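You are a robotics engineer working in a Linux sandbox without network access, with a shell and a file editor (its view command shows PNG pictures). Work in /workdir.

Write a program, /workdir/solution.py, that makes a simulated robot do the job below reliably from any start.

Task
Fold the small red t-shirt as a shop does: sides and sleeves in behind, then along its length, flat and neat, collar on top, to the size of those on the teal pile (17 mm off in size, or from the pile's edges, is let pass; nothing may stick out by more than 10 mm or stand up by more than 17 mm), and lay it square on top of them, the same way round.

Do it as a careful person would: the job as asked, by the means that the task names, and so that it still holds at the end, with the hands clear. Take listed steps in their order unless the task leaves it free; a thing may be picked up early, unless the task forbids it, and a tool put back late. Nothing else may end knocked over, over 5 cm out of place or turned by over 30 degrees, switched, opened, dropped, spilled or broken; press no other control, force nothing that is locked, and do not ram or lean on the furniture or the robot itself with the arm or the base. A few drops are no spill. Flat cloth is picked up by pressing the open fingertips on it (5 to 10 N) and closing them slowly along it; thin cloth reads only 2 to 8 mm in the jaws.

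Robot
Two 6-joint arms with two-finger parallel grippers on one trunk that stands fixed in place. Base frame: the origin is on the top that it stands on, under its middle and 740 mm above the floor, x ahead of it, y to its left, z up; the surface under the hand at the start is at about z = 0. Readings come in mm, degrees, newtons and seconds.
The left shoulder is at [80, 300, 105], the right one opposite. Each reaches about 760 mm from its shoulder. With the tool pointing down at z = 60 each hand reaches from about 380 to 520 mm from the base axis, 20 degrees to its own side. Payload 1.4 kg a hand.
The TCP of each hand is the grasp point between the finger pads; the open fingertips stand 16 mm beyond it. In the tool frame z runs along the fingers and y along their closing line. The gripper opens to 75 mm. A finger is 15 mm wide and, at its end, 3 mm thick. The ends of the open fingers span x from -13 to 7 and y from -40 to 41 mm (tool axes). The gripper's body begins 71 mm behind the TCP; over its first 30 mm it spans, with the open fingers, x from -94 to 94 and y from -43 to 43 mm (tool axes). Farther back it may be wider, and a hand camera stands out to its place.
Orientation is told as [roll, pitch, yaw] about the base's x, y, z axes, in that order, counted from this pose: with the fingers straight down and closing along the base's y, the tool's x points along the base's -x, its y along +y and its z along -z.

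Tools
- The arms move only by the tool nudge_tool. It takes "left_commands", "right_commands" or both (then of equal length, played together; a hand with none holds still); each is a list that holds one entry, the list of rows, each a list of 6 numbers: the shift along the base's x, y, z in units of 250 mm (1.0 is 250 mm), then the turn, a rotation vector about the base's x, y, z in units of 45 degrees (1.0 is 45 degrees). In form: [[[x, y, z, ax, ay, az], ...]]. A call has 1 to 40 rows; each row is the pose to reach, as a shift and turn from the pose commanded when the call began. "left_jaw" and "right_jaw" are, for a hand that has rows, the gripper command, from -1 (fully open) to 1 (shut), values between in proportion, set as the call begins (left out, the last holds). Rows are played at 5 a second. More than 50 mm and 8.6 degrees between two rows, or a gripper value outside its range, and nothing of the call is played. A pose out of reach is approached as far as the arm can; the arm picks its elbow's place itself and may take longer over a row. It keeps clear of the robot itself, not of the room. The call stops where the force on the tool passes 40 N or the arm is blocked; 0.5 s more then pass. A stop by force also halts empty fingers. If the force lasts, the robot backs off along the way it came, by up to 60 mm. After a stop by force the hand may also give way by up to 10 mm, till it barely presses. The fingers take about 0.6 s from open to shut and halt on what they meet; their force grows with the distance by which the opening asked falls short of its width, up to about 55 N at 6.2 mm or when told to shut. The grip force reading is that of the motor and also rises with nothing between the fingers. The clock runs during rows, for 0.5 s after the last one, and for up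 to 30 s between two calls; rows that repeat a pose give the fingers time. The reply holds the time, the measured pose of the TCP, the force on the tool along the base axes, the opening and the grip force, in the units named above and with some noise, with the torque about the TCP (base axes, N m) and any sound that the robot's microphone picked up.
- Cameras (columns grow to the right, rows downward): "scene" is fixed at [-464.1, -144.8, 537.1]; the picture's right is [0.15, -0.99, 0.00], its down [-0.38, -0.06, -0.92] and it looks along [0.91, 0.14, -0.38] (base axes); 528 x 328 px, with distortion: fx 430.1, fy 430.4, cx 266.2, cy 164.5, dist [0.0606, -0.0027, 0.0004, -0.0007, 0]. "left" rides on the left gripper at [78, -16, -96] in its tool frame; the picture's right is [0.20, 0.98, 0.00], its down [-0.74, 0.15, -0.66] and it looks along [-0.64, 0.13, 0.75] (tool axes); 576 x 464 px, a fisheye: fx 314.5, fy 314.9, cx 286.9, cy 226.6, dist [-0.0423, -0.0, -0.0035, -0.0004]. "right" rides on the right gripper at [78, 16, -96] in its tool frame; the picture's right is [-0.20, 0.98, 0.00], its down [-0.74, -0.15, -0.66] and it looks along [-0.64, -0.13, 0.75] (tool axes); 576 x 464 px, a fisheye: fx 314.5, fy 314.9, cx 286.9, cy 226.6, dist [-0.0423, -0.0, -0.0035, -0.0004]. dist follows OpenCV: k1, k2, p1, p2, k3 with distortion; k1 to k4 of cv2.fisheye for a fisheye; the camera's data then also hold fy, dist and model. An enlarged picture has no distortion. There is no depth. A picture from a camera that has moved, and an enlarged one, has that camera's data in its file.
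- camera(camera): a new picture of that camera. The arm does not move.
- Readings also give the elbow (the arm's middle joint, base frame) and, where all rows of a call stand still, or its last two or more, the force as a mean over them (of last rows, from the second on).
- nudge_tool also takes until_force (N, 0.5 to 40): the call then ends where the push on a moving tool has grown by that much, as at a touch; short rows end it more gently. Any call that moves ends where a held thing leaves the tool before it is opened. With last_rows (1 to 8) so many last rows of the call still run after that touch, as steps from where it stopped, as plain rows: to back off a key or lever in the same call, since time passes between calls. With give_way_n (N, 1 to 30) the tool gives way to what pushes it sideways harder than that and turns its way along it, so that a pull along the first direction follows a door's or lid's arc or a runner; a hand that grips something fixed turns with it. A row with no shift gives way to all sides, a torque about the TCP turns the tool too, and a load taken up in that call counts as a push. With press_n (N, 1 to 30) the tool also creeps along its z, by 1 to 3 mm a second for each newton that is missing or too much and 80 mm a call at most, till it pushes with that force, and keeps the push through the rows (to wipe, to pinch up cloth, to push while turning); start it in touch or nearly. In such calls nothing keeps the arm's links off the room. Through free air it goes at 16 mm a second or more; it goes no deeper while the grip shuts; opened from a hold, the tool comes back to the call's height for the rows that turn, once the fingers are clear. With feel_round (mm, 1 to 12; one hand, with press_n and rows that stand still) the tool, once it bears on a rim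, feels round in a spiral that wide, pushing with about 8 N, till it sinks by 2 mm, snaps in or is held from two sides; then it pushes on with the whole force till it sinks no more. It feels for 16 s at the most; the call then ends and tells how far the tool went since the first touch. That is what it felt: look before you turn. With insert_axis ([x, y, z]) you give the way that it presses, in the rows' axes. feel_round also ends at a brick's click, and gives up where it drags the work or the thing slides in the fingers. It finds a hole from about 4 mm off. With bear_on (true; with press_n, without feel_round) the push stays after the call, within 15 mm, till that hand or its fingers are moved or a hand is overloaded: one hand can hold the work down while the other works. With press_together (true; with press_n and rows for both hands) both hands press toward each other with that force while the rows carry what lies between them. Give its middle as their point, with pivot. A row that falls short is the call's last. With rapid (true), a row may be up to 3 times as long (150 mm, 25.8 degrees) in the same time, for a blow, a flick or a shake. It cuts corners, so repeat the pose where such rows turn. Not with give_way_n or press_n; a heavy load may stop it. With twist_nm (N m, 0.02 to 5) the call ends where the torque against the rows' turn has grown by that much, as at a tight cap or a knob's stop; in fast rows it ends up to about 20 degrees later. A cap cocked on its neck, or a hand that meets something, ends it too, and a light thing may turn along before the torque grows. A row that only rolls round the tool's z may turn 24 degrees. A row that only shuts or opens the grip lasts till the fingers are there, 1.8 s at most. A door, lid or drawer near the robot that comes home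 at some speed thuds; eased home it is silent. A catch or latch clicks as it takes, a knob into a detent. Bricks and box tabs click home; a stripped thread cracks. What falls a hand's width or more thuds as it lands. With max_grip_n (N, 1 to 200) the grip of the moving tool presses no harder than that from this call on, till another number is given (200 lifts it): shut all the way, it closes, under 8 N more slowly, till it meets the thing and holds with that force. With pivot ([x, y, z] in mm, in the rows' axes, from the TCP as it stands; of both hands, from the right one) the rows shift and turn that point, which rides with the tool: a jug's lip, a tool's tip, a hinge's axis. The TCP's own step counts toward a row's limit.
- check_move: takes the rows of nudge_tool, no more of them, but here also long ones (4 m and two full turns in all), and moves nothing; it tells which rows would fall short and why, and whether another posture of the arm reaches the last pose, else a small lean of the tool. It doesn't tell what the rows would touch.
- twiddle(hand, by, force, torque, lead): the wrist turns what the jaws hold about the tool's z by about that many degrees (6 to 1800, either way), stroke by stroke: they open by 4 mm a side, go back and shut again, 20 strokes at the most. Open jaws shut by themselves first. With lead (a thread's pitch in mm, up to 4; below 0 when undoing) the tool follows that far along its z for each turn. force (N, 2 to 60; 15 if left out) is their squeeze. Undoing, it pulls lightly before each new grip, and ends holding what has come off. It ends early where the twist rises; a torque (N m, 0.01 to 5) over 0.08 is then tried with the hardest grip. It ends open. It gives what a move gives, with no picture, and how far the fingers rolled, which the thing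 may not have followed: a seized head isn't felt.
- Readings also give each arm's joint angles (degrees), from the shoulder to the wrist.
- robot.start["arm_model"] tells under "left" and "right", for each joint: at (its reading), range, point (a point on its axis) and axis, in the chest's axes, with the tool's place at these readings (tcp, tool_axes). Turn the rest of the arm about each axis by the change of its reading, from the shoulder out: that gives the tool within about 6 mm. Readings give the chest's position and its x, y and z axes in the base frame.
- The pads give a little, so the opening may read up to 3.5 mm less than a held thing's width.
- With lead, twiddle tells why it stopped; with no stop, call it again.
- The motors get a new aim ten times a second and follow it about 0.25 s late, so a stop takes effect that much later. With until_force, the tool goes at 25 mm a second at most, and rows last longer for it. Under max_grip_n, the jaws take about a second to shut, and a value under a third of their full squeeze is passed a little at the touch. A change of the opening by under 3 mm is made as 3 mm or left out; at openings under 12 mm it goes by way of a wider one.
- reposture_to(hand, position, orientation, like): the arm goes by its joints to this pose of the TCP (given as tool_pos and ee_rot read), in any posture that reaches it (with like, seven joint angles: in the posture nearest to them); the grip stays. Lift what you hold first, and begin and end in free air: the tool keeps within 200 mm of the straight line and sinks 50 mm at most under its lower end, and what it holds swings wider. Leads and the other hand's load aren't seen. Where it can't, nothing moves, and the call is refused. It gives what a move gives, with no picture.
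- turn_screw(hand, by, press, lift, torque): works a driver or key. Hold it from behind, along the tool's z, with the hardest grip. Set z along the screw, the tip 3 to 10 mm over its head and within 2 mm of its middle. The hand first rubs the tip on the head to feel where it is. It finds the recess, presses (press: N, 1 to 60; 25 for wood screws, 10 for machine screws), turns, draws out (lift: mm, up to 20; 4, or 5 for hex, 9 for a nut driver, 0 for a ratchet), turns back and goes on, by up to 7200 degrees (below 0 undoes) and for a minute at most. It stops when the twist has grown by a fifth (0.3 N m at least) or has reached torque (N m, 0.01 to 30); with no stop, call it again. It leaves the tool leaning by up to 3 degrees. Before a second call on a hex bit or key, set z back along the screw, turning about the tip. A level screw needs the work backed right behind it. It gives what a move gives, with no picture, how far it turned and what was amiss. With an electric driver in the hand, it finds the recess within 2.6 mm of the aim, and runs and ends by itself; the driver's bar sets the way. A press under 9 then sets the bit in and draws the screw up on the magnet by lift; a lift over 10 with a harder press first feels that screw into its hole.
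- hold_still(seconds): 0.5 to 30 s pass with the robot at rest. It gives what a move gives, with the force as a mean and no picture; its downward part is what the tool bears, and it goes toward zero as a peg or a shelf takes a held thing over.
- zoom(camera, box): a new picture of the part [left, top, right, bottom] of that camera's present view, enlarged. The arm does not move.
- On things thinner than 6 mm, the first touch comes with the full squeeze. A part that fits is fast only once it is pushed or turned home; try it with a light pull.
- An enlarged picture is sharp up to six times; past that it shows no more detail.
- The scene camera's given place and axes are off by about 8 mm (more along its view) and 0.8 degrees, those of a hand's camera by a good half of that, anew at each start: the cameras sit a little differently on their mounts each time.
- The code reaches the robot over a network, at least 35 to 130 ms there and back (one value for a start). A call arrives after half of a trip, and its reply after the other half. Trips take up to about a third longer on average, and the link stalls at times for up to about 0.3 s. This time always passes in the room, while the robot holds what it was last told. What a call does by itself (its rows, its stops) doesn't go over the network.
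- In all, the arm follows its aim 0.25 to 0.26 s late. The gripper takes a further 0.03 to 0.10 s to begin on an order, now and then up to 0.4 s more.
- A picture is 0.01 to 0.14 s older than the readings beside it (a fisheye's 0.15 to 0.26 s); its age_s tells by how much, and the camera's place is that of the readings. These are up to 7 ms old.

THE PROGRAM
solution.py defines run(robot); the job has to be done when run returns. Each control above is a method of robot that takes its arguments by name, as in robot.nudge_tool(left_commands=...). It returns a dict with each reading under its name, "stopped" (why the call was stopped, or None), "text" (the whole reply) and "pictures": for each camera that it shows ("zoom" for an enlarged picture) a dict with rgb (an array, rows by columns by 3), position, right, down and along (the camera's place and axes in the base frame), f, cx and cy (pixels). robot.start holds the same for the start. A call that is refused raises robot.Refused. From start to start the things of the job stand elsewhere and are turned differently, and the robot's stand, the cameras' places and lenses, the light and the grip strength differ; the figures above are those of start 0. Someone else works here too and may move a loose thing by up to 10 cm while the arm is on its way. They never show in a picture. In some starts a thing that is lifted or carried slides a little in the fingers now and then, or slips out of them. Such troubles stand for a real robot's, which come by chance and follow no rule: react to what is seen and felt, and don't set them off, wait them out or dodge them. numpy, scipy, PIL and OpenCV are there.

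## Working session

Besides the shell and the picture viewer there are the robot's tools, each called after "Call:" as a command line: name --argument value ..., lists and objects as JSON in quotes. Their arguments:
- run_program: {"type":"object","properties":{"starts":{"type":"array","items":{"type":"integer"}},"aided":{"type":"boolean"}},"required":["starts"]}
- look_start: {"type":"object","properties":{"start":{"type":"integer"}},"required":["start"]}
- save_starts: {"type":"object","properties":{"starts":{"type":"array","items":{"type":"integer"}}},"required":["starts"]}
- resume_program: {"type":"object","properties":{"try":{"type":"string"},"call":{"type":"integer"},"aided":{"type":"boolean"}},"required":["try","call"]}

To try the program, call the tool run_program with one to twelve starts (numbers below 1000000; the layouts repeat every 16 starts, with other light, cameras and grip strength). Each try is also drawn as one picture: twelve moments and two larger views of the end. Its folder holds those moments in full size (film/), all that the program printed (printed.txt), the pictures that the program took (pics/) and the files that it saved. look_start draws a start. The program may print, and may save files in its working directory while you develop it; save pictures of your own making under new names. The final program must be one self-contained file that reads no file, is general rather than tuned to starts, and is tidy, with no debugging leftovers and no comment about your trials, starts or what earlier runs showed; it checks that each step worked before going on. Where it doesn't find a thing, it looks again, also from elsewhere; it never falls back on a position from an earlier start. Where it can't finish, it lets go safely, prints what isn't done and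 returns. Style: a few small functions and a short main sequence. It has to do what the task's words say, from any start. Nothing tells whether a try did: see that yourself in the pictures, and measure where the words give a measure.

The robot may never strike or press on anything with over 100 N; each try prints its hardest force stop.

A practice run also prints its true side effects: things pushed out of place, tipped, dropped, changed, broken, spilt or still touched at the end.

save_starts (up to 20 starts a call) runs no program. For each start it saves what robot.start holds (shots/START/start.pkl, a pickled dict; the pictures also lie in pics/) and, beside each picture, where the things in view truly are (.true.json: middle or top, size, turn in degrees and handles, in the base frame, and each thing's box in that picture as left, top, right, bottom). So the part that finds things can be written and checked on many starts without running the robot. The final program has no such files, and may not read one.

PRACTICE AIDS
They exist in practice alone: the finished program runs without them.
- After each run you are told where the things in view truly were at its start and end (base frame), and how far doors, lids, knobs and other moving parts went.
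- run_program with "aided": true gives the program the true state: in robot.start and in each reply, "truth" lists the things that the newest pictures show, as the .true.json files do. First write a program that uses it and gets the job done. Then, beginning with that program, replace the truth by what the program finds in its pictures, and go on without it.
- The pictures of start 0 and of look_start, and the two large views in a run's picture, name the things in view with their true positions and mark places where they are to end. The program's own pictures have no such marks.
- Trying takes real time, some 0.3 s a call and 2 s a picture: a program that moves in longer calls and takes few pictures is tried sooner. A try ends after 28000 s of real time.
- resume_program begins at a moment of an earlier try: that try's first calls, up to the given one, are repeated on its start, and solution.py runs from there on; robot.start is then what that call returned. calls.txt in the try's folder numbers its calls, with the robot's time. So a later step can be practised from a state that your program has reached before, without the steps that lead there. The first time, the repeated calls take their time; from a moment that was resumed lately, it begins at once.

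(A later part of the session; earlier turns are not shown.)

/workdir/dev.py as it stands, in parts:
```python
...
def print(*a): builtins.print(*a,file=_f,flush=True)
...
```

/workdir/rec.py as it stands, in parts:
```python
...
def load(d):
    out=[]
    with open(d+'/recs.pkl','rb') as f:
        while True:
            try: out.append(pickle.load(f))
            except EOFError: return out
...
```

```bash
cd /workdir; cat src/e_spread.py src/f_fold.py
```

```text
# ---------------------------------------------------------------- the basket

PARKING = np.array([232.0, -312.0])


def shift_basket(rig, near, goal, goal_facing):
    """Slide the basket by its right wall to this centre and heading. Returns where it stood."""
    score, centre, yaw = find_basket(rig.look_at({"right": near}), near)
    wall = min(range(4), key=lambda k: along(yaw + 90 * k)[1])
    reach, facing = BASKET[wall % 2] / 2 - 5, (yaw + 90 * wall + 90 + 180) % 360 - 180
    grip, end = centre + reach * along(facing - 90), goal + reach * along(goal_facing - 90)
    rig.go({"right": [(*grip, z, facing) for z in (190, 140)]}, jaws=44)
    rig.carry({"right": [(*grip, RIM - 12, facing)]}, step=30)
    rig.stay(["right"], jaws=0)
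    check_hold(rig, ["right"])
    for _ in range(2):
        rig.carry({"right": [(*end, RIM - 12, goal_facing)]}, step=25)
    rig.stay(["right"], jaws=44)
    rig.carry({"right": [(*end, 190, goal_facing)]})
    return centre, facing


# ---------------------------------------------------------------- pinching cloth

def overview(rig, z=4):
    return Shirt(rig.look({hand: [3, *ABOVE] for hand in HANDS}), z)


def grip_at(rig, hand, spot, closing, twist=0.0, tilt=(0, 0)):
    """The stop for a pinch that closes nearly along this heading, with both fingertips on the table and room to twist."""
    out, options = heading(at(spot, 0) - base(hand)), []
    for roll in range(-114, 115, 3):
        stop = np.r_[spot, TOUCH, out + roll, tilt]
        try:
            R = chain(hand, rig.upright(hand, stop) + rig.errors[hand][:6])[3]
        except Failed:
            continue
        askew = abs((out + roll - closing) % 180 - 90)
        uneven = abs(R[2, 1] + np.radians(along(out + roll + 90) @ tilt))
        options.append((askew + 500 * max(uneven - 0.04, 0) + 0.3 * max(abs(roll + twist) - 90, 0) + 60 * (1 + R[2, 2]), stop))
    if not options:
        raise Failed(f"the {hand} hand does not reach {spot.round()}")
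    return min(options, key=lambda option: option[0])[1]


def raised(hand, stop, z):
    """This stop at another height; high up, also far enough ahead of the arm's own base."""
    x, y = base(hand)[:2]
    ahead = x + np.sqrt(max(0, 215 ** 2 - (stop[1] - y) ** 2)) if z > 100 else 0
    return np.r_[max(stop[0], ahead), stop[1], z, stop[3:]]


def aside(hand, stop):
    """A stop well above this one, on the hand's own side of the table."""
    return raised(hand, np.r_[stop[0], SIDE[hand] * max(SIDE[hand] * stop[1], 155), stop[2:]], max(stop[2], 170))


def pinch(rig, grips, opening=44, height=0):
    """Press the open fingertips on the cloth at these stops and close them."""
    for hand in set(HANDS) - set(grips):
        rig.follow({hand: [[-35, *ABOVE]]})
    rig.go({hand: [aside(hand, stop), raised(hand, stop, 110 + height), raised(hand, stop, 65 + height)] for hand, stop in grips.items()}, jaws=opening)
    rig.carry({hand: [stop + np.r_[(10 + height) * np.tan(np.radians(stop[4:])), 10 + height, 0, 0, 0]] for hand, stop in grips.items()}, step=30)
    for _ in range(5):
        before = {hand: rig.place(hand)[2] for hand in grips}
        rig.stay(grips, rows=4, press_n=6)
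        if all(before[hand] - rig.place(hand)[2] < 2 for hand in grips):
            break
    rig.stay(grips, jaws=0, press_n=6)
    check_hold(rig, grips)


def check_hold(rig, hands):
    for hand in hands:
        if not rig.holds(hand):
            raise Failed(f"the {hand} hand holds nothing")


def let_go(rig, hands, opening=40, away=None):
    """Open the fingers and draw them out along their length, or by these shifts."""
    rig.stay(hands, jaws=opening)
    away = away or {hand: -35 * chain(hand, rig.reading(hand))[3][:, 2] for hand in hands}
    stops = {hand: np.r_[rig.place(hand) + away[hand], rig.aim[hand]] for hand in hands}
    rig.carry({hand: [stop, raised(hand, stop, max(stop[2] + 20, 110)), aside(hand, stop)] for hand, stop in stops.items()})


# ---------------------------------------------------------------- spreading the shirt

MIDDLE, NEAR = 10, 150    # the shirt is laid out about this y, up to this x


def trail(rig, hand, way):
    """Let the shirt hang from this hand and draw it out across the table, leftward for way = 1."""
    here, s = rig.place(hand), SIDE[hand]
    path = [(400, -220 * way, 570), (420, -120 * way, 440), (420, 60 * way, 250), (410, 220 * way, 90)]
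    if way == s:
        path[:2] = [(400, -100 * way, 540), (420, -50 * way, 420)]
    rig.carry({hand: [raised(hand, np.r_[here, rig.aim[hand]], max(200, here[2]))] + [(*p, heading(p - base(hand))) for p in path]})
    let_go(rig, [hand])


def take_out(rig):
    """Lift the shirt from the parked basket by the tip that sticks out of the heap."""
    spot, out = Shirt(rig.look_at({"right": PARKING - [0, 50]}), 12).flap()
    pinch(rig, {"right": grip_at(rig, "right", spot, out + 90, tilt=25 * along(out))}, opening=40, height=5)
    trail(rig, "right", 1)


def lay_out(rig, yaws, span, neatly):
    """Stretch the shirt between the hands, let it hang beyond the table's far edge, and draw it onto the table."""
    def move(*legs):
        rig.carry({hand: [(x, MIDDLE + SIDE[hand] * width / 2, z, yaws[hand], tilt, 0) for x, width, z, tilt in legs] for hand in HANDS})
        check_hold(rig, HANDS)

    move((400, span - 30, 260, 0), (540, span, 420, 0), (640, span, 410, 0))
    if neatly:
        move((640, span, 200, 0), (500, span, 100, 0), (260, span, 60, 0), (NEAR, span, TOUCH + 14, 0))
    else:
        move((640, span, 200, 0), (500, span, 100, 0), (250, min(span, 340), 90, 0), (NEAR - 6, min(span, 290), 75, 0))
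    let_go(rig, HANDS)


def lay_by_tips(rig, tips):
    """Pinch across these (spot, heading) tips and lay the shirt out with them pointing apart."""
    twists = {hand: (90 * SIDE[hand] - out + 180) % 360 - 180 for hand, (_, out) in tips.items()}
    grips = {hand: grip_at(rig, hand, spot, out + 90, twists[hand]) for hand, (spot, out) in tips.items()}
    pinch(rig, grips)
    span = min(420, np.linalg.norm(tips["left"][0] - tips["right"][0]) + 20)
    lay_out(rig, {hand: grips[hand][3] + twists[hand] for hand in HANDS}, span, False)


def lay_by_hem(rig, shirt, hem, left_side):
    """Pinch the hem's corners, the one on this side of its frame with the left hand, and lay the shirt out from them."""
    grips, yaws = {}, {}
    u, v = hem.local(shirt.points).T
    for hand in HANDS:
        side = left_side * SIDE[hand]
        corner = shirt.points[(side * v - u - 99 * (u > 70)).argmax()]
        spot = shirt.edge(corner + hem.axes @ [40, -24 * side], hem.angle + 180) + hem.axes @ [HEM_IN, 0]
        twist = (90 + 90 * (1 - left_side) - (hem.angle + 90) + 180) % 360 - 180
        grips[hand] = grip_at(rig, hand, spot, hem.angle, twist, hem.axes @ [0, 8 * side])
        yaws[hand] = grips[hand][3] + twist
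    pinch(rig, grips, opening=HEM_OPEN)
    lay_out(rig, yaws, 2 * (HALF[0, 1] - 24) + 16, True)


def spread(rig):
    """Lay the shirt out again and again by better corners till it lies flat, face down, with its hem toward the robot."""
    drawn_out = True
    for attempt in range(5):
        shirt = overview(rig)
        hem = shirt.hem()
        tips = {hand: shirt.tip(shirt.points @ along((90 if drawn_out else 115) * SIDE[hand])) for hand in HANDS}
        try:
            if hem and not drawn_out:
                score, frame = fit_outline(shirt.mask)
                note("   FIT", round(score, 2), I(frame.origin), round(frame.angle), "hem", I(hem.origin), round(hem.angle), shirt.shows_print, len(shirt.points) * 4)
                if abs(hem.angle) < 45 and shirt.shows_print:
                    spot, out = shirt.tip(shirt.points @ along(-80))
                    pinch(rig, {"right": grip_at(rig, "right", spot, out + 90)})
                    trail(rig, "right", 1)
                    drawn_out = True
                    continue
                if abs(hem.angle) < 15 and score > 0.6:
                    return frame
                lay_by_hem(rig, shirt, hem, -1 if abs(hem.angle) > 135 or shirt.shows_print else 1)
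            else:
                if not drawn_out:
                    apex = shirt.tip(shirt.points[:, 0])
                    tips[min(HANDS, key=lambda hand: np.linalg.norm(tips[hand][0] - apex[0]))] = apex
                lay_by_tips(rig, tips)
            drawn_out = False
        except Failed as failure:
            note("   FAILED", failure)
            holding = [hand for hand in HANDS if rig.holds(hand) and rig.place(hand)[2] > 60]
            if holding:
                trail(rig, holding[0], SIDE[holding[0]])
                drawn_out = True
            let_go(rig, HANDS)
    raise Failed("the shirt would not lie flat")


# ---------------------------------------------------------------- folding

def turn_over(rig, goals, lean, height):
    """Carry the pinched edge over in an arc to these spots, tilting the tool the way it goes, and let go."""
    paths, starts, t = {}, {hand: rig.place(hand)[:2] for hand in goals}, np.linspace(0, 1, 9)[1:]
    for hand, goal in goals.items():
        start, (yaw, *tilt) = starts[hand], rig.aim[hand]
        way = goal - start
        paths[hand] = [(*start + way * (1 - np.cos(np.pi * k)) / 2, TOUCH + height * k + 0.4 * np.linalg.norm(way) * np.sin(np.pi * k),
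                        yaw, *tilt + lean * k * unit(way)) for k in t]
    rig.carry(paths, step=32)
    rig.carry({hand: path[-1:] for hand, path in paths.items()})
    check_hold(rig, goals)
    let_go(rig, goals, 28, {hand: at(35 * unit(goal - starts[hand]), 18) for hand, goal in goals.items()})


def fold_in(rig, shirt, frame, side, start, slant, line):
    """Pinch the edge that lies on this side of a start (u, v), and fold it onto the back about v = line."""
    hand, out = HANDS[side < 0], frame.angle + slant * side
    opening, across = FOLD_OPEN, FOLD_ACROSS
    spot = shirt.edge(frame(start[0], start[1] * side), out) - (opening / 2 - 4 if across else 12) * along(out)
    u, v = frame.local(spot)
    note("   FOLD", I(frame.origin), round(frame.angle), "spot", I([u, v]), "line", round(line))
    if side * (v - line) < 8:
        return
    pinch(rig, {hand: grip_at(rig, hand, spot, out + 90 * (not across))}, opening)
    turn_over(rig, {hand: frame(u, 2 * line - v + side * (opening - 14) * across)}, 35, 14)


def fold_sides(rig, frame):
    parts = [((340, 130), 110), ((32, 0), 90)][::ORDER]
    for side in (1, -1):
        for k, (start, slant) in enumerate(parts):
            shirt = overview(rig, 5)
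            if side > 0 or k == 0:
                frame = fit_outline(shirt.mask, lambda u, v: v < 60, frame.angle)[1]
            fold_in(rig, shirt, frame, side, start, slant, LINE * side)


def outline_frame(shirt):
    """The centre and heading of the folded shirt."""
    centre, _, yaw = cv2.minAreaRect(shirt.points.astype(np.float32))
    return Frame(centre, (yaw + 45) % 90 - 45)


def pinch_end(rig, shirt, frame, way, opening, height):
    """Pinch both corners of the far end (way = 1) or the near end (way = -1)."""
    grips, last = {}, (way * frame.local(shirt.points)[:, 0]).max()
    for hand in HANDS:
        s = SIDE[hand]
        v = frame.local(shirt.edge(frame(way * (last - 50), 0), frame.angle + 90 * s))[1] - INSET * s
        u = frame.local(shirt.edge(frame(way * (last - 80), v), frame.angle + 90 - 90 * way))[0] - way * (opening / 2 - 7)
        grips[hand] = grip_at(rig, hand, frame(u, v), frame.angle, tilt=frame.axes @ [6 * way, 25 * s])
    pinch(rig, grips, opening, height)
    return {hand: frame.local(rig.place(hand)) for hand in HANDS}


def sweep(rig, frame, half, legs, step=32):
    """Carry both hands, at half their distance to either side, through these (u, z, lean toward u)."""
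    rig.carry({hand: [(*frame(u, SIDE[hand] * half), z, rig.aim[hand][0], *frame.axes @ [lean, 33 * SIDE[hand]]) for u, z, lean in legs]
               for hand in HANDS}, step=step)
    check_hold(rig, HANDS)


def fold_collar(rig):
    shirt = overview(rig, 8)
    frame = outline_frame(shirt)
    u, v = frame.local(shirt.points).T
    spots = pinch_end(rig, shirt, frame, 1, 44, 6)
    start, half = np.mean([p[0] for p in spots.values()]), (spots["left"][1] - spots["right"][1]) / 2 + 3
    end = u.min() + COLLAR_END
    note("   STRIP", I([u.min(), u.max(), v.min(), v.max()]), I(frame.origin), round(frame.angle), "start", round(start), "half", round(half))
    t = np.linspace(0, 1, 11)[1:]
    legs = [(start + (end - start) * (1 - np.cos(np.pi * k)) / 2, TOUCH + 26 * k + ARC * np.sin(np.pi * k) ** 0.8, -30 * k) for k in t]
    sweep(rig, frame, half, legs)
    sweep(rig, frame, half, legs[-1:])
    let_go(rig, HANDS, 28, {hand: at(-35 * along(frame.angle), 18) for hand in HANDS})


# ---------------------------------------------------------------- the pile

PILE = np.array([229.0, 189.0])


def look_for_pile(rig, near):
    photos = [photo for shift in (-12, 12) for photo in rig.look({"left": [shift - 45 - heading(at(near, 0) - base("left")), *ABOVE]})]
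    centre, angle, size = find_pile(photos, near)
    note("   PILE", I(centre), round(angle), I(size))
    return Frame(centre, angle)


def push_pile(rig, hand, pile, side, goal):
    """Push the pile toward its heading plus side with the open fingertips, as near to the goal frame as one push gets it."""
    twist = (goal.angle - pile.angle + 180) % 360 - 180
    twist = np.clip(twist, *np.array([-1, 1]) * np.linalg.norm(goal.origin - pile.origin) / 6)
    course = Frame(pile.origin, pile.angle + side + twist / 2)
    far, aside_ = course.local(goal.origin)
    end, reach = course(far, np.clip(aside_, -far / 5, far / 5)), PILE[side // 90 % 2] / 2 + 10
    flip = 180 * (along(course.angle) @ (at(course(far / 2 - reach, 0), 0) - base(hand))[:2] < 0)

    def stop(k, gap, z):
        angle = pile.angle + side + k * twist
        spot = pile.origin + k * (end - pile.origin) - (reach + gap) * along(angle)
        return np.r_[spot, z, (angle + flip + 180) % 360 - 180, -14 * along(angle)]

    rig.go({hand: [raised(hand, stop(0, 28, 0), 170), stop(0, 28, 90)]}, jaws=OPEN)
    rig.carry({hand: [stop(0, 28, TOUCH + 12), stop(0, 0, TOUCH + 12), stop(1, 0, TOUCH + 12)]}, step=22)
    rig.carry({hand: [stop(1, 25, TOUCH + 14), stop(1, 30, 100), raised(hand, stop(1, 30, 0), 170)]})
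    return end


def fetch_pile(rig, goal):
    pile = home = look_for_pile(rig, (290, 520))
    for side, stage in ((0, (goal.origin[0], pile.origin[1])), (-90, (goal.origin[0], 250)), (-90, goal.origin)):
        if (stage - pile.origin) @ along(pile.angle + side) > 25:
            pile = look_for_pile(rig, push_pile(rig, "left", pile, side, Frame(stage, goal.angle)))
    return home, pile


def stack(rig, pile):
    shirt = overview(rig, 22)
    frame = outline_frame(shirt)
    u, v = frame.local(shirt.points).T
    note("   PACK", I([u.min(), u.max(), v.min(), v.max()]), I(frame.origin), round(frame.angle))
    way, top = 1 if DRAG else -1, PILE_TOP + TOUCH
    spots = pinch_end(rig, shirt, frame, way, 50, 14)
    start, half = np.mean([p[0] for p in spots.values()]), (spots["left"][1] - spots["right"][1]) / 2 + 3
    if DRAG:
        sweep(rig, frame, half, [(start + 10, top + 22, 10)])
        sweep(rig, pile, half, [(-60, top + 25, 20), (60, top + 22, 20), (PILE[0] / 2 - 8, top + 14, 25)], 25)
    else:
        sweep(rig, frame, half, [(start + 25, 110, 0), (start + 110, 220, 0), (start + 200, 280, 0)])
        sweep(rig, pile, half, [(110, 290, 0), (125, 275, 0), (120, 245, 0), (20, 170, -10), (-70, top + 35, -25), (-PILE[0] / 2 + 12, top + 22, -30)], 25)
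    let_go(rig, HANDS, 28, {hand: at(35 * way * along(pile.angle), 18) for hand in HANDS})
    overview(rig, 60)
```

```bash
cd /workdir; cat src/y_exp.py src/z_dev.py; cat hmap.py
```

```text
def resumed(robot, folder):
    rig = Rig(robot)
    with open(f"/workdir/runs/{folder}/recs.pkl", "rb") as f:
        while True:
            r = pickle.load(f)
            if "errors" in r and "calib" not in r["where"]:
                rig.errors = r["errors"]
                return rig


def measure(rig, z):
    shirt = overview(rig, z)
    frame = outline_frame(shirt)
    u, v = frame.local(shirt.points).T
    note("   SIZE", I([np.ptp(u), np.ptp(v)]), I(frame.origin), round(frame.angle), "widths", [int(np.ptp(v[abs(u - a) < 3])) for a in np.linspace(u.min() + 25, u.max() - 35, 6)])
    return shirt, frame, u.min(), u.max()


def grab(rig, shirt, frame, way, opening, height):
    spots = pinch_end(rig, shirt, frame, way, opening, height)
    return np.mean([p[0] for p in spots.values()]), (spots["left"][1] - spots["right"][1]) / 2 + 4


def hem_fold(rig, arc):
    shirt, frame, lo, hi = measure(rig, 8)
    start, half = grab(rig, shirt, frame, -1, 44, 6)
    end = hi - 24
    legs = [(start + (end - start) * k, TOUCH + 24 * k + arc * np.sin(np.pi * k) ** 0.6, 30 * k) for k in np.linspace(0, 0.999, 11)[1:]]
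    sweep(rig, frame, half, legs)
    let_go(rig, HANDS, 28, {hand: at(35 * along(frame.angle), 18) for hand in HANDS})


def flip_by_fold(rig):
    shirt, frame, lo, hi = measure(rig, 22)
    start, half = grab(rig, shirt, frame, -1, 50, 14)
    sweep(rig, frame, half, [(start + 20, 100, 0), (start + 90, 210, 0), (start + 130, 280, 0)])
    table = Frame((320, 0), 0)
    sweep(rig, table, half, [(-100, 280, 0), (-125, 245, 0), (-115, 205, 0), (-20, 130, 10), (70, 60, 25), (105, 42, 30)], 25)
    let_go(rig, HANDS, 28, {hand: at(35 * along(0), 18) for hand in HANDS})
    measure(rig, 22)


def flip_by_collar(rig, way=1):
    shirt, frame, lo, hi = measure(rig, 18)
    start, half = grab(rig, shirt, frame, way, 56, 12)
    sweep(rig, frame, half, [(start - 20 * way, 100, 0), (start - 90 * way, 210, 0), (start - 130 * way, 270, 0)])
    table = Frame((320, 0), 0)
    sweep(rig, table, half, [(110, 260, 0), (125, 230, 0), (115, 195, 0), (20, 125, -10), (-70, 55, -25), (-100, 40, -30)], 25)
    let_go(rig, HANDS, 28, {hand: at(-35 * along(0), 18) for hand in HANDS})
    measure(rig, 22)


def z_fold(rig):
    shirt, frame, lo, hi = measure(rig, 8)
    start, half = grab(rig, shirt, frame, 1, 44, 6)
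    sweep(rig, frame, half, [(start - 30, 120, 0), (start - 150, 300, 0), (start - 230, 450, 0)])
    table = Frame((320, 0), 0)
    sweep(rig, table, half, [(-75, 450, 0), (-85, 400, 0), (20, 305, 0), (125, 215, 0), (115, 195, 0), (20, 140, -10), (-70, 60, -25), (-100, 40, -30)], 25)
    let_go(rig, HANDS, 28, {hand: at(-35 * along(0), 18) for hand in HANDS})
    measure(rig, 22)


def pat(rig, hand, spots):
    rig.follow({HANDS[hand == "left"]: [[-35, *ABOVE]]})
    rig.go({hand: [(*spots[0], 150, 0)]}, jaws=26)
    for spot in spots:
        rig.carry({hand: [(*spot, 85, 0), (*spot, 26, 0)]})
        rig.stay([hand], rows=3, press_n=10)
        rig.carry({hand: [(*spot, 85, 0)]})
    rig.carry({hand: [(*spots[-1], 170, 0)]})


def z_fold(rig):
    shirt, frame, lo, hi = measure(rig, 8)
    start, half = grab(rig, shirt, frame, 1, 40, 6)
    half += 4
    sweep(rig, frame, half, [(start - 30, 120, 0), (start - 150, 300, 0), (start - 220, 460, 0)])
    table = Frame((335, 0), 0)
    sweep(rig, table, half, [(-60, 460, 0), (-65, 410, 0), (30, 325, 0), (140, 240, 0), (130, 215, 0), (30, 150, -10), (-60, 70, -25), (-92, 42, -30)], 25)
    let_go(rig, HANDS, 28, {hand: at(-35 * along(0), 18) for hand in HANDS})
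    return measure(rig, 22)


def run(robot):
    global INSET
    INSET = 13
    rig = resumed(robot, "017_start18")
    shirt, frame, lo, hi = z_fold(rig)
    pat(rig, "right", [frame(u, -55) for u in (-60, -20, 20, 60)])
    measure(rig, 22)


# ================= development harness
import os, pickle, time, traceback, inspect
START = int(os.getcwd().split("start")[-1])
_log = open("log.txt", "w"); _recs = []; _t0 = time.time(); _n = [0]
def I(v): return ",".join(str(int(round(x))) for x in v)
def note(*a): print(*a, file=_log, flush=True)
def _where(): return "/".join(f.function for f in inspect.stack(0)[::-1] if f.filename.endswith("solution.py") and f.function[0] not in "_<" and f.function not in ("run", "follow", "look", "go", "carry", "stay", "photo", "nudge"))
def _truth(r):
    for t in r.get("truth") or []:
        if "red" in t["name"]: return t
_nudge, _photo, _run = Rig.nudge, Rig.photo, run
SCENE = True
def _nt(t):
    if t: note("   truth", *[I(c) for c in t["own_corners"]], "neck", I(t["neck"]), "open", t["lies_open"], "top", t["top_z"])
def _save(rec):
    with open("recs.pkl", "ab") as f: pickle.dump(rec, f)
def _nudge2(self, rows, jaws=None, **o):
    t = time.time(); _n[0] += 1; _nudge(self, rows, jaws, **o); r = self.state
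    note(f"#{_n[0]} t={r['time']:.0f} real {time.time()-t:.0f}/{time.time()-_t0:.0f} {_where()} n={len(list(rows.values())[0])}",
         *[f"| {h[0]} {I(self.place(h))} {I(r[h+'_ee_rot'])} F{I(r[h+'_force'])} w{r[h+'_width']:.1f} g{r[h+'_grip_force']:.0f}" for h in rows], r["stopped"] or "")
    ex = [l for l in r["text"].split("\n") if not l.startswith(("time", "left_", "right_", "chest", "left joints", "right joints", "stops so"))]
    if ex: note("   TEXT", str(ex)[:300])
    if SCENE and any(self.holds(h) for h in HANDS) and max(self.place(h)[2] for h in HANDS if self.holds(h)) > 60 and "pinch" not in _where() and len(list(rows.values())[0]) > 1:
        _n[0] += 1; p = self.robot.camera(camera="scene"); _save(dict(n=_n[0], scene=cv2.imencode(".jpg", p["pictures"]["scene"]["rgb"])[1], where=_where(), truth=_truth(p))); _nt(_truth(p))
def _photo2(self, hand):
    _n[0] += 1; r = self.robot.camera(camera=hand); pic = dict(r["pictures"][hand])
    photo = Photo(hand, self.reading(hand), pic).place(self.errors[hand])
    pic["rgb"] = cv2.imencode(".png", pic["rgb"])[1]
    _save(dict(n=_n[0], hand=hand, q=photo.q, pic=pic, errors=self.errors, where=_where(), truth=r.get("truth"), places={h: self.place(h) for h in HANDS}))
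    t = _truth(r)
    if "calibrate" not in _where(): _nt(t)
    return photo
_pinch, _let_go = pinch, let_go
def _close(rig, hands, tag):
    for h in hands:
        _n[0] += 1; p = rig.robot.camera(camera=h); _save(dict(n=_n[0], close=cv2.imencode(".jpg", p["pictures"][h]["rgb"])[1], hand=h, tag=tag, where=_where(), truth=_truth(p)))
    _nt(_truth(p))
def pinch(rig, grips, *a, **k):
    _save(dict(n=_n[0], grips={h: (g[:2], g[3]) for h, g in grips.items()})); _pinch(rig, grips, *a, **k)
    if SCENE and any(w in _where() for w in ("fold", "stack", "hem", "flip")): _close(rig, grips, "pinched")
def let_go(rig, hands, *a, **k):
    if SCENE and any(w in _where() for w in ("fold", "stack", "hem", "flip")): _close(rig, hands, "placed")
    _let_go(rig, hands, *a, **k)
Rig.nudge, Rig.photo = _nudge2, _photo2
def run(robot):
    try: _run(robot)
    except Exception as e: note('EXC', repr(e), [f'{f.name}:{f.lineno}' for f in traceback.extract_tb(e.__traceback__)]); print("EXC", repr(e)[:100])
from rec import *
def hmap(P,centre,size,z0=0,z1=70,step=2.,win=4):
    zs=np.arange(z0,z1,1.5); C=[]
    for z in zs:
        pts=G['grid'](centre,size,z,step); F=[]
        for p in P:
            rgb,cl=p.sample(pts); g=np.log(rgb.sum(-1)+20); g=cv2.GaussianBlur(g,(0,0),.5)-cv2.GaussianBlur(g,(0,0),2.5)
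            g=g/np.sqrt(cv2.GaussianBlur(g*g,(0,0),2)+2e-5); F.append(g*cl)
        s=sum(F[i]*F[j] for i in range(len(F)) for j in range(i))
        C.append(cv2.GaussianBlur(s,(0,0),win))
    C=np.array(C); return zs[C.argmax(0)][::-1,::-1],C.max(0)[::-1,::-1]
def show(P,centre,size,z0,sz):
    H,c=hmap(P,centre,size,z0-6,z0+66); H=H-z0
    im=cv2.applyColorMap(np.clip(H*4.2,0,255).astype(np.uint8),cv2.COLORMAP_TURBO)[...,::-1]; im=cv2.resize(im,(sz,sz),interpolation=0)
    for r in range(12,H.shape[0],18):
        for q in range(12,H.shape[1],18): cv2.putText(im,str(int(H[r,q])),(int(q*sz/H.shape[1])-8,int(r*sz/H.shape[0])+4),0,.38,(255,255,255))
    return im
if __name__=='__main__':
    ims=[]
    for s,n,c,w in ((21,131,(340,10),480),(21,152,(440,10),320)):
        R=[r for r in load(f'runs/017_start{s}') if 'pic' in r and r['n'] in (n,n+1)]; P=[photo(r) for r in R]
        ims+=[top(P,15,c,(w,w),w/450)[0],show(P,c,(w,w),0,450)]
    vis.tile(ims,4,'v/a.png')
```

```bash
cd /workdir; python3 -c "
import numpy as np,json,glob
print(np.load('v/piles.npy').round())
for s in range(16):
    names={}
    for f in glob.glob(f'shots/{s}/pics/*true.json'):
        d=json.load(open(f)); d=d if isinstance(d,list) else d.get('things',d)
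        for t in d: names[t['name']]=t
    print(s,[(k[:14],[round(x) for x in (v.get('middle') or v.get('top') or [])],v.get('turn_deg',v.get('turn'))) for k,v in names.items() if 'red' not in k])
"; cat dry2.py; cat dry1.py | head -70; cat old/src017/f_fold.py | tail -30; cat sh.py; cat lg.sh; cat rec.py
```

```text
[[255. 566.  31.]
 [290. 379. -29.]
 [254. 532.  17.]
 [376. 454. -12.]
 [213. 532. -24.]
 [317. 529.  -3.]
 [366. 617.  15.]
 [229. 484. -17.]
 [214. 612.  18.]
 [293. 492. -26.]
 [366. 503.  -5.]
 [282. 559.   6.]
 [245. 495. -27.]
 [342. 481.  -6.]
 [344. 495. -25.]
 [363. 583. -12.]]
0 [('shallow washin', [], None), ('folded teal t-', [], None)]
1 [('folded teal t-', [], None), ('shallow washin', [], None)]
2 [('shallow washin', [], None), ('folded teal t-', [], None)]
3 [('shallow washin', [], None), ('folded teal t-', [], None)]
4 [('shallow washin', [], None), ('folded teal t-', [], None)]
5 [('shallow washin', [], None), ('folded teal t-', [], None)]
6 [('shallow washin', [], None), ('folded teal t-', [], None)]
7 [('shallow washin', [], None), ('folded teal t-', [], None)]
8 [('shallow washin', [], None), ('folded teal t-', [], None)]
9 [('shallow washin', [], None), ('folded teal t-', [], None)]
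10 [('shallow washin', [], None), ('folded teal t-', [], None)]
11 [('shallow washin', [], None), ('folded teal t-', [], None)]
12 [('shallow washin', [], None), ('folded teal t-', [], None)]
13 [('shallow washin', [], None), ('folded teal t-', [], None)]
14 [('shallow washin', [], None), ('folded teal t-', [], None)]
15 [('shallow washin', [], None), ('folded teal t-', [], None)]
"""kinematic dry run with recorded pictures: checks reach, row limits and sim time"""
import sys,os,pickle,numpy as np
os.makedirs('/tmp/dry_start0',exist_ok=True); src=open('/workdir/solution.py').read(); os.chdir('/tmp/dry_start0')
if os.path.exists('recs.pkl'): os.remove('recs.pkl')
G={'__name__':'sol'}; exec(compile(src,'solution.py','exec'),G); G['SCENE']=False
sys.path.insert(0,'/workdir'); import base0
L=pickle.load(open('/workdir/runs/012_start0/log.pkl','rb'))
class Robot:
    Refused=RuntimeError
    def __init__(s):
        s.start=pickle.load(open('/workdir/shots/0/start.pkl','rb')); s.q={h:np.delete(s.start[h+'_joint angles'],2) for h in G['HANDS']}; s.w={h:75 for h in s.q}; s.t=0
    def nudge_tool(s,**k):
        P={}
        for h in s.q:
            if h+'_jaw' in k: s.w[h]=max(4,(1-k[h+'_jaw'])*37.5)
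            if h+'_commands' in k:
                rows=np.array(k[h+'_commands'][0]); p0,R0=base0.fk(h,s.q[h]); pp,RR=p0,R0; P[h]=[]
                for r in rows:
                    p=p0+r[:3]*250; R=G['Rotation'].from_rotvec(r[3:]*45,degrees=True).as_matrix()@R0
                    if np.linalg.norm(p-pp)>(150 if k.get('rapid') else 50) or np.degrees(G['Rotation'].from_matrix(R@RR.T).magnitude())>(25.8 if k.get('rapid') else 8.6): G['note']('  !!row too long')
                    if base0.margin(h,p,R)<0: G['note']('  !!limit',h,p.round())
                    pp,RR=p,R; P[h].append(base0.ik(h,p,R))
                    if p[2]<10: G['note']('  !!low',h,p.round())
                s.q[h]=base0.ik(h,pp,RR)
        n=len(next(iter(P.values())))
        def sp(h,q):
            _,J,p,R=G['chain'](h,q); return np.array([J[2],J[3],J[4],J[4]+R@[0,0,36],p,(J[1]+J[2])/2,(J[2]+J[3])/2])
        rr=np.array([85,64,70,70,38,50,47])
        d=min((np.linalg.norm(sp('left',P['left'][i] if 'left' in P else s.q['left'])[:,None]-sp('right',P['right'][i] if 'right' in P else s.q['right']),axis=2)-rr-rr[:,None]).min() for i in range(n))
        if d<45: G['note']('  !!gap',round(d))
        s.t+=n*.2+.6; r=dict(time=s.t,stopped=None,text='time')
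        for h in s.q:
            p,R=base0.fk(h,s.q[h]); r.update({h+'_tool_pos':list(p),h+'_ee_rot':list(base0.rpy(R)),h+'_force':[0,0,0],h+'_width':s.w[h],h+'_grip_force':50*(s.w[h]<5),h+'_joint angles':list(np.insert(s.q[h],2,0))})
        return r
    def camera(s,camera):
        e=min((e for e in L[:22] if e['cam']==camera),key=lambda e:np.abs(np.delete(e[camera+'_joint angles'],2)-s.q[camera]).sum())
        p=dict(e['pic']); p0,R0=base0.fk(camera,np.delete(e[camera+'_joint angles'],2)); p1,R1=base0.fk(camera,s.q[camera]); D=R1@R0.T
        p['position']=p1+D@(p['position']-p0)
        for k in ('right','down','along'): p[k]=D@p[k]
        return dict(pictures={camera:p})
def cal(rig):
    ph=[p for q in G['SURVEY'] for p in rig.look({h:q for h in G['HANDS']})]; rig.errors=pickle.load(open(f'/workdir/v/E{sys.argv[1]}.pkl','rb')); return ph
G['calibrate']=cal

def poly(P):
    S=G['Shirt']; T=G['TABLE']; s=S.__new__(S); m=np.zeros(T.shape[:2],np.uint8); P=(np.array(P,float)-T[0,0,:2])/2
    G['cv2'].fillPoly(m,[P[:,::-1].astype(np.int32)],1); s.mask=m>0; s.points=T[s.mask][:,:2]; s.shows_print=False; return s
box=lambda a,b,w=95:poly([(a,10-w),(b,10-w),(b,10+w),(a,10+w)])
x0=int(os.environ.get('X0',110)); SH=[box(x0,x0+425)]+[box(x0,x0+229)]*9
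def ov(rig,z=4):
    rig.follow({h:[[3,*G['ABOVE']]] for h in G['HANDS']},jaws=75); return SH.pop(0)
G['overview']=ov
_p=np.load('/workdir/v/piles.npy')[int(sys.argv[2])%16]; P=[_p[:2],_p[2],(229,189)]
G['find_pile']=lambda *a:tuple(P)
_pp=G['push_pile']
def pp(rig,hand,pile,side,goal):
    e=_pp(rig,hand,pile,side,goal); d=np.linalg.norm(goal.origin-pile.origin)/6; P[0]=e; P[1]+=np.clip(goal.angle-pile.angle,-d,d); return e
G['push_pile']=pp
G['START']=int(sys.argv[2])
G['run'](Robot()); print(open('log.txt').read())
"""kinematic dry run with recorded pictures: checks reach, row limits and sim time"""
import sys,os,pickle,numpy as np
os.makedirs('/tmp/dry_start0',exist_ok=True); src=open('/workdir/solution.py').read(); os.chdir('/tmp/dry_start0')
if os.path.exists('recs.pkl'): os.remove('recs.pkl')
G={'__name__':'sol'}; exec(compile(src,'solution.py','exec'),G); G['SCENE']=False
sys.path.insert(0,'/workdir'); import base0
L=pickle.load(open('/workdir/runs/012_start0/log.pkl','rb'))
class Robot:
    Refused=RuntimeError
    def __init__(s):
        s.start=pickle.load(open('/workdir/shots/0/start.pkl','rb')); s.q={h:np.delete(s.start[h+'_joint angles'],2) for h in G['HANDS']}; s.w={h:75 for h in s.q}; s.t=0
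    def nudge_tool(s,**k):
        P={}
        for h in s.q:
            if h+'_jaw' in k: s.w[h]=max(4,(1-k[h+'_jaw'])*37.5)
            if h+'_commands' in k:
                rows=np.array(k[h+'_commands'][0]); p0,R0=base0.fk(h,s.q[h]); pp,RR=p0,R0; P[h]=[]
                for r in rows:
                    p=p0+r[:3]*250; R=G['Rotation'].from_rotvec(r[3:]*45,degrees=True).as_matrix()@R0
                    if np.linalg.norm(p-pp)>(150 if k.get('rapid') else 50) or np.degrees(G['Rotation'].from_matrix(R@RR.T).magnitude())>(25.8 if k.get('rapid') else 8.6): G['note']('  !!row too long')
                    if base0.margin(h,p,R)<0: G['note']('  !!limit',h,p.round())
                    pp,RR=p,R; P[h].append(base0.ik(h,p,R))
                    if p[2]<10: G['note']('  !!low',h,p.round())
                s.q[h]=base0.ik(h,pp,RR)
        n=len(next(iter(P.values())))
        def sp(h,q):
            _,J,p,R=G['chain'](h,q); return np.array([J[2],J[3],J[4],J[4]+R@[0,0,36],p,(J[1]+J[2])/2,(J[2]+J[3])/2])
        rr=np.array([85,64,70,70,38,50,47])
        d=min((np.linalg.norm(sp('left',P['left'][i] if 'left' in P else s.q['left'])[:,None]-sp('right',P['right'][i] if 'right' in P else s.q['right']),axis=2)-rr-rr[:,None]).min() for i in range(n))
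        if d<45: G['note']('  !!gap',round(d))
        s.t+=n*.2+.6; r=dict(time=s.t,stopped=None,text='time')
        for h in s.q:
            p,R=base0.fk(h,s.q[h]); r.update({h+'_tool_pos':list(p),h+'_ee_rot':list(base0.rpy(R)),h+'_force':[0,0,0],h+'_width':s.w[h],h+'_grip_force':50*(s.w[h]<5),h+'_joint angles':list(np.insert(s.q[h],2,0))})
        return r
    def camera(s,camera):
        e=min((e for e in L[:22] if e['cam']==camera),key=lambda e:np.abs(np.delete(e[camera+'_joint angles'],2)-s.q[camera]).sum())
        p=dict(e['pic']); p0,R0=base0.fk(camera,np.delete(e[camera+'_joint angles'],2)); p1,R1=base0.fk(camera,s.q[camera]); D=R1@R0.T
        p['position']=p1+D@(p['position']-p0)
        for k in ('right','down','along'): p[k]=D@p[k]
        return dict(pictures={camera:p})
def cal(rig):
    ph=[p for q in G['SURVEY'] for p in rig.look({h:q for h in G['HANDS']})]; rig.errors=pickle.load(open(f'/workdir/v/E{sys.argv[1]}.pkl','rb')); return ph
G['calibrate']=cal
exec(open('/workdir/fakeshirt.py').read(),G)
G['Shirt'].flap=lambda c:(np.array([250.,-375]),-75)
G['find_basket']=lambda ph,near:(1,np.array([393.,-193]),118) if near is not G['PARKING'] else (1,G['PARKING'],90)
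_p=np.load('/workdir/v/piles.npy')[int(sys.argv[2])%16]
G['find_pile']=lambda *a:(_p[:2],_p[2],(229,189))
G['START']=int(sys.argv[2])
G['run'](Robot()); print(open('log.txt').read())
    shirt = overview(rig, 10)
    u, v = frame.local(shirt.points).T
    note("   SIZE", I([u.min(), u.max(), v.min(), v.max()]), "pile", I(centre), round(angle), I(size))
    middle = np.mean(np.percentile(v[u < u.min() + 60], [1, 99]))
    spot = shirt.edge(frame(u.mean(), middle), frame.angle + 180) + 16 * along(frame.angle)
    grip = np.r_[spot, TOUCH, frame.angle + 90, 0, 12]
    pinch(rig, {"left": grip}, 50, 10)
    yaw = pile.angle + 90
    rig.carry({"left": [(*spot + 60 * along(frame.angle), 130, *grip[3:]), (*spot + 110 * along(frame.angle), 300, *grip[3:])]}, step=30)
    rig.carry({"left": [(*base("left")[:2] + 300 * unit(pile(-135, 0) - base("left")[:2]), 310, yaw), (*pile(-135, 0), 290, yaw)]}, step=35)
    check_hold(rig, ["left"])
    rig.carry({"left": [(*pile(-135, 0), 250, yaw), (*pile(-100, 0), 235, yaw), (*pile(0, 0), 165, yaw),
                        (*pile(100, 0), PILE_TOP + TOUCH + 18, yaw, *20 * along(pile.angle))]}, step=25)
    rig.carry({"left": [(*pile(100, 0), PILE_TOP + TOUCH + 18, yaw, *20 * along(pile.angle))]})
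    let_go(rig, ["left"])
    look_for_pile(rig)


def run(robot):
    global HEM_IN, HEM_OPEN, FOLD_OPEN, FOLD_ACROSS, HEM_ACROSS, ORDER
    ORDER = -1 if START // 4 % 3 == 1 else 1
    HEM_IN, HEM_OPEN = [(14, 36), (11, 28), (20, 36)][START % 3]
    FOLD_OPEN, FOLD_ACROSS, HEM_ACROSS = [28, 38][START // 2 % 2], START % 4 != 3, START % 2
    rig = Rig(robot)
    photos = calibrate(rig)
    home = shift_basket(rig, Shirt(photos, 60).points.mean(0), PARKING, 0)
    take_out(rig)
    stack(rig, fold(rig, spread(rig)))
    shift_basket(rig, PARKING, *home)
    rig.look({hand: [3, *ABOVE] for hand in HANDS})
"""sh.py RUN [size]: top views + height maps of each overview, scene pics and close-ups"""
from hmap import *
import re
def views(d,sz,pat='.',z0=0,w=340):
    R=load(d); ims=[]
    for i,r in enumerate(R):
        if not re.search(pat,r.get('where','')) or 'where' not in r: continue
        if 'pic' in r and r['hand']=='left' and i+1<len(R) and 'pic' in R[i+1] and R[i+1]['hand']=='right' and 'calib' not in r['where']:
            P=[photo(r),photo(R[i+1])]; S=G['Shirt'](P,20)
            if not len(S.points): continue
            c=(S.points.min(0)+S.points.max(0))/2; W=max(w,np.ptp(S.points,axis=0).max()+40)
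            t=next((x for x in (r['truth'] or []) if 'red' in x['name']),None); z=t['centre'][2] if t else 20
            im,px=top(P,z+4,c,(W,W),W/sz); marks(im,px,t); cv2.putText(im,f"{d.split('/')[1]}:{r['n']} top {t and t['top_z']}",(2,12),0,.45,(0,0,0)); ims.append(im)
            if 'h' in O and W==w: ims.append(show(P,c,(W,W),42*(z>42),sz))
        elif 'scene' in r and 's' in O: im=scene(r); ims.append(cv2.resize(im[:,100:428],(sz,sz)))
        elif 'close' in r and 'c' in O: ims.append(cv2.resize(cv2.imdecode(r['close'],1)[30:430,88:488],(sz,sz)))
    return ims
O=os.environ.get('O','h')
if __name__=='__main__':
    sz=int(sys.argv[1]); ims=[]
    for a in sys.argv[2:]:
        for d in sorted(glob.glob(f'runs/{a}*')): ims+=views(d,sz,os.environ.get('P','.'))[int(os.environ.get('K',0)):]
    vis.tile(ims,min(len(ims),1800//sz),'v/a.png')
#!/bin/sh
cat runs/$1*/log.txt | cut -c1-200 | sed 's/real [0-9/]* //' | awk '$1=="truth"{if($0!=p)print; p=$0; next}{print}' | grep -E "${2:-.}"
import pickle,cv2,numpy as np,sys,os,glob
sys.path.insert(0,'/workdir')
import vis
G={'__name__':'sol'}; exec(compile(open('/workdir/final.py').read(),'final.py','exec'),G)
def load(d):
    out=[]
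    with open(d+'/recs.pkl','rb') as f:
        while True:
            try: out.append(pickle.load(f))
            except EOFError: return out
def photo(r):
    p=dict(r['pic']); p['rgb']=cv2.imdecode(p['rgb'],1); return G['Photo'](r['hand'],r['q'],p).place(r['errors'][r['hand']])
def scene(r): return cv2.imdecode(r['scene'],1)
def top(photos,z=4,centre=(350,30),size=(560,760),step=2.):
    pts=G['grid'](centre,size,z,step); tot=0; W=1e-9
    for p in photos:
        rgb,clear=p.sample(pts); w=clear*(G['unit'](p.eye-pts)[...,2]**20); tot=tot+rgb*w[...,None]; W=W+w
    return np.ascontiguousarray((tot/W[...,None]).astype(np.uint8)[::-1,::-1]),(lambda xy:(int((centre[1]+size[1]/2-xy[1])/step),int((centre[0]+size[0]/2-xy[0])/step)))
def marks(im,px,t):
    if isinstance(t,list): t=next((x for x in t if 'red' in x['name']),None)
    if not t: return im
    for c,n in zip(t['own_corners']+[t['neck']],'HhSsN'):
        cv2.circle(im,px(c),2,(255,255,0),-1); cv2.putText(im,n,px(c),0,.45,(255,255,255))
    return im
```

```bash
cd /workdir; cat shots/1/pics/*scene*.true.json | head -c 2500; echo; cat story.py; cat fakeshirt.py; for s in 16 17 18 19 20 21 22 23 24 25 26 27; do echo "== $s"; grep -E "FIT|FAILED|FOLD|EXC|SIZE" runs/017_start$s/log.txt | cut -c1-110; done
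```

```text
{"time_s": 0.0, "things": [{"name": "small red t-shirt", "centre": [274.0, -257.0, 43.0], "corners": [[183.0, -234.0, 51.0], [301.0, -361.0, 27.0], [371.0, -284.0, 11.0], [288.0, -167.0, 26.0]], "top_z": 129.0, "own_corners": [[289.0, -225.0, 8.0], [288.0, -284.0, 7.0], [314.0, -344.0, 7.0], [226.0, -214.0, 7.0]], "lies_open": 0.16, "neck": [274.0, -291.0, 59.0], "box": [206, 221, 340, 329]}, {"name": "folded teal t-shirt", "centre": [290.0, 379.0, 31.0], "size": [189.0, 229.0, 21.0], "yaw": 61.0, "tilt": 0, "foot_top_z": [21.0, 42.0], "box": [218, 125, 302, 156]}, {"name": "shallow washing basket", "centre": [279.0, -267.0, 28.0], "size": [235.0, 215.0, 55.0], "yaw": 99.0, "tilt": 0, "foot_top_z": [0.0, 55.0], "box": [192, 224, 375, 329]}, {"name": "folded teal t-shirt", "centre": [297.0, 381.0, 10.0], "size": [189.0, 229.0, 21.0], "yaw": 59.0, "tilt": 0, "foot_top_z": [-2.0, 22.0], "box": [217, 140, 305, 163]}]}
"""story.py RUN FILTER size start...: one row of top views per start (FILTER: regex on where)"""
from rec import *
import re
def story(d,pat,sz,scenes=False,close=False,view=((350,10),(600,600))):
    R=load(d); ims=[]; i=0; name=d.split('start')[1]
    while i<len(R):
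        r=R[i]; i+=1
        if 'where' not in r: continue
        ok=re.search(pat,r['where'])
        if 'scene' in r and scenes and ok:
            im=scene(r); im=cv2.resize(im[:,100:428],(sz,sz)); cv2.putText(im,str(r['n']),(2,12),0,.45,(255,255,0)); ims.append(im)
        elif 'close' in r and close and ok:
            im=cv2.resize(cv2.imdecode(r['close'],1)[90:390,138:438],(sz,sz)); cv2.putText(im,f"{name}:{r['n']} {r['hand'][0]} {r['tag']}",(2,12),0,.45,(255,255,0)); ims.append(im)
        elif 'pic' in r and 'calib' not in r['where'] and 'basket' not in r['where']:
            g=[r]
            while i<len(R) and 'pic' in R[i] and R[i]['where']==r['where'] and (R[i]['n']==g[-1]['n']+1 or 'pile' in r['where']): g.append(R[i]); i+=1
            if not ok: continue
            c,size,z=*view,5
            if 'take_out' in r['where']: c,size,z=(232,-330),(320,320),12
            if 'pile' in r['where']: c,size,z=np.load('v/piles.npy')[int(name)%16][:2],(420,420),45
            im,px=top([photo(x) for x in g],z=z,centre=c,size=size,step=size[0]/sz); marks(im,px,r['truth'] or g[-1]['truth'])
            j=i
            if j<len(R) and 'grips' in R[j]:
                for h,(spot,yaw) in R[j]['grips'].items():
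                    cv2.line(im,px(spot-18*G['along'](yaw+90)),px(spot+18*G['along'](yaw+90)),(0,255,0) if h=='left' else (0,200,255),2)
            cv2.putText(im,f"{name}:{r['n']}",(2,12),0,.45,(0,0,0)); ims.append(im)
    return ims
if __name__=='__main__':
    run,pat,sz=sys.argv[1:4]; o=os.environ.get('O','')
    S=[story(sorted(glob.glob(f'runs/{run}_*start{s}'))[-1],pat,int(sz),'s' in o,'c' in o) for s in sys.argv[4:]]; n=min(max(map(len,S)),1800//int(sz))
    vis.tile([x for s in S for x in s+[np.zeros((9,9,3),np.uint8)]*(-len(s)%n)],n,os.environ.get('F','v/a.png'))
def _fake_shirts():
    def poly(P, pr=False):
        s = Shirt.__new__(Shirt); m = np.zeros(TABLE.shape[:2], np.uint8); P = (np.array(P, float) - TABLE[0, 0, :2]) / 2
        cv2.fillPoly(m, [P[:, ::-1].astype(np.int32)], 1); s.mask = m > 0; s.points = TABLE[s.mask][:, :2]; s.shows_print = pr; return s
    O = OUTLINE + [NEAR - 8, MIDDLE]
    f = lambda lo, hi: np.c_[O[:, 0], np.clip(O[:, 1], MIDDLE + lo, MIDDLE + hi)]
    yield poly([(400, 250), (380, 0), (420, -230), (470, 0)])
    yield poly([(125, 170), (125, -150), (390, -70), (430, 10)])
    yield poly([(120, 180), (120, -160), (200, -135), (480, -140), (480, 165), (200, 160)])
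    yield poly(O); yield poly(O); yield poly(O); yield poly(f(-300, 94)); yield poly(f(-300, 94)); yield poly(f(-94, 94))
    yield poly([(305, -82), (534, -82), (534, 106), (305, 106)])
_S = _fake_shirts(); _ov = overview
def overview(rig, z=4):
    rig.follow({hand: [[3, *ABOVE]] for hand in HANDS}, jaws=OPEN); return next(_S)
== 16
   FIT 0.29 51,-31 22 hem 437,39 -168 False 98396
   FIT 0.62 135,13 -2 hem 133,14 -4 False 139584
   FOLD 131,13 -2 spot 32,151 line 92
   FOLD 131,13 -2 spot 299,193 line 92
   FOLD 131,13 -2 spot 32,-151 line -92
   FOLD 131,13 -2 spot 304,-180 line -92
   SIZE 215,425,-117,116 pile 232,575 33 220,189
== 17
== 18
   FIT 0.34 151,17 -10 hem 459,-29 173 False 103448
   FIT 0.73 131,13 -4 hem 132,11 -3 False 136952
   FOLD 131,9 -3 spot 32,151 line 92
   FOLD 127,17 -2 spot 307,171 line 92
   FOLD 127,17 -2 spot 32,-142 line -92
   FOLD 127,17 -2 spot 296,-202 line -92
   SIZE 217,447,-115,106 pile 253,535 17 215,187
== 19
   FIT 0.34 139,-15 -8 hem 273,-191 82 False 135564
   FAILED the left arm stopped short of [ 136. -164.   70.]
== 20
   FIT 0.32 67,41 -19 hem 452,-35 171 True 98472
   FIT 0.76 139,13 -2 hem 145,10 -3 False 134612
   FOLD 135,9 2 spot 305,176 line 92
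   FOLD 135,9 2 spot 32,97 line 92
   FOLD 135,9 2 spot 292,-213 line -92
   FOLD 135,9 2 spot 32,-143 line -92
== 21
   FIT 0.33 63,-39 19 hem 455,-3 -178 False 94704
   FIT 0.76 143,9 -2 hem 142,9 -2 False 136016
   FOLD 143,9 -2 spot 298,195 line 92
   FOLD 143,13 -3 spot 32,140 line 92
   FOLD 135,13 -2 spot 303,-182 line -92
   FOLD 135,13 -2 spot 32,-91 line -92
   SIZE 175,413,-109,131 pile 311,533 0 218,182
== 22
   FIT 0.33 59,45 -19 hem 456,2 179 False 104152
   FIT 0.59 139,13 0 hem 124,15 -1 False 141520
   FIT 0.57 159,13 0 hem 139,10 1 False 141840
== 23
   FIT 0.34 147,-3 17 hem 396,80 -157 False 89100
   FIT 0.75 131,21 0 hem 133,21 0 False 133728
   FOLD 131,21 0 spot 300,191 line 92
   FOLD 135,29 -3 spot 32,78 line 92
   FOLD 135,25 -3 spot 307,-171 line -92
   FOLD 135,25 -3 spot 32,-94 line -92
   SIZE 171,412,-140,133 pile 219,487 -17 215,187
== 24
   FIT 0.27 147,21 2 hem 439,46 -163 True 98152
   FIT 0.58 147,17 -2 hem 127,14 -1 False 143064
   FIT 0.57 155,5 0 hem 138,3 1 False 142192
== 25
   FIT 0.32 67,-39 19 hem 457,1 -176 False 91368
   FIT 0.6 147,17 -4 hem 130,14 -1 False 143136
   FIT 0.58 159,5 2 hem 138,3 1 False 143768
== 26
   FIT 0.33 63,-39 22 hem 448,18 -171 False 86232
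== 27
   FIT 0.3 87,-35 16 hem 474,19 -172 False 98620
   FAILED the right hand holds nothing
   FIT 0.3 87,-23 12 hem 474,18 -175 False 100012
   FAILED the right hand holds nothing
   FIT 0.3 87,-19 10 hem 476,17 -176 False 100568
```

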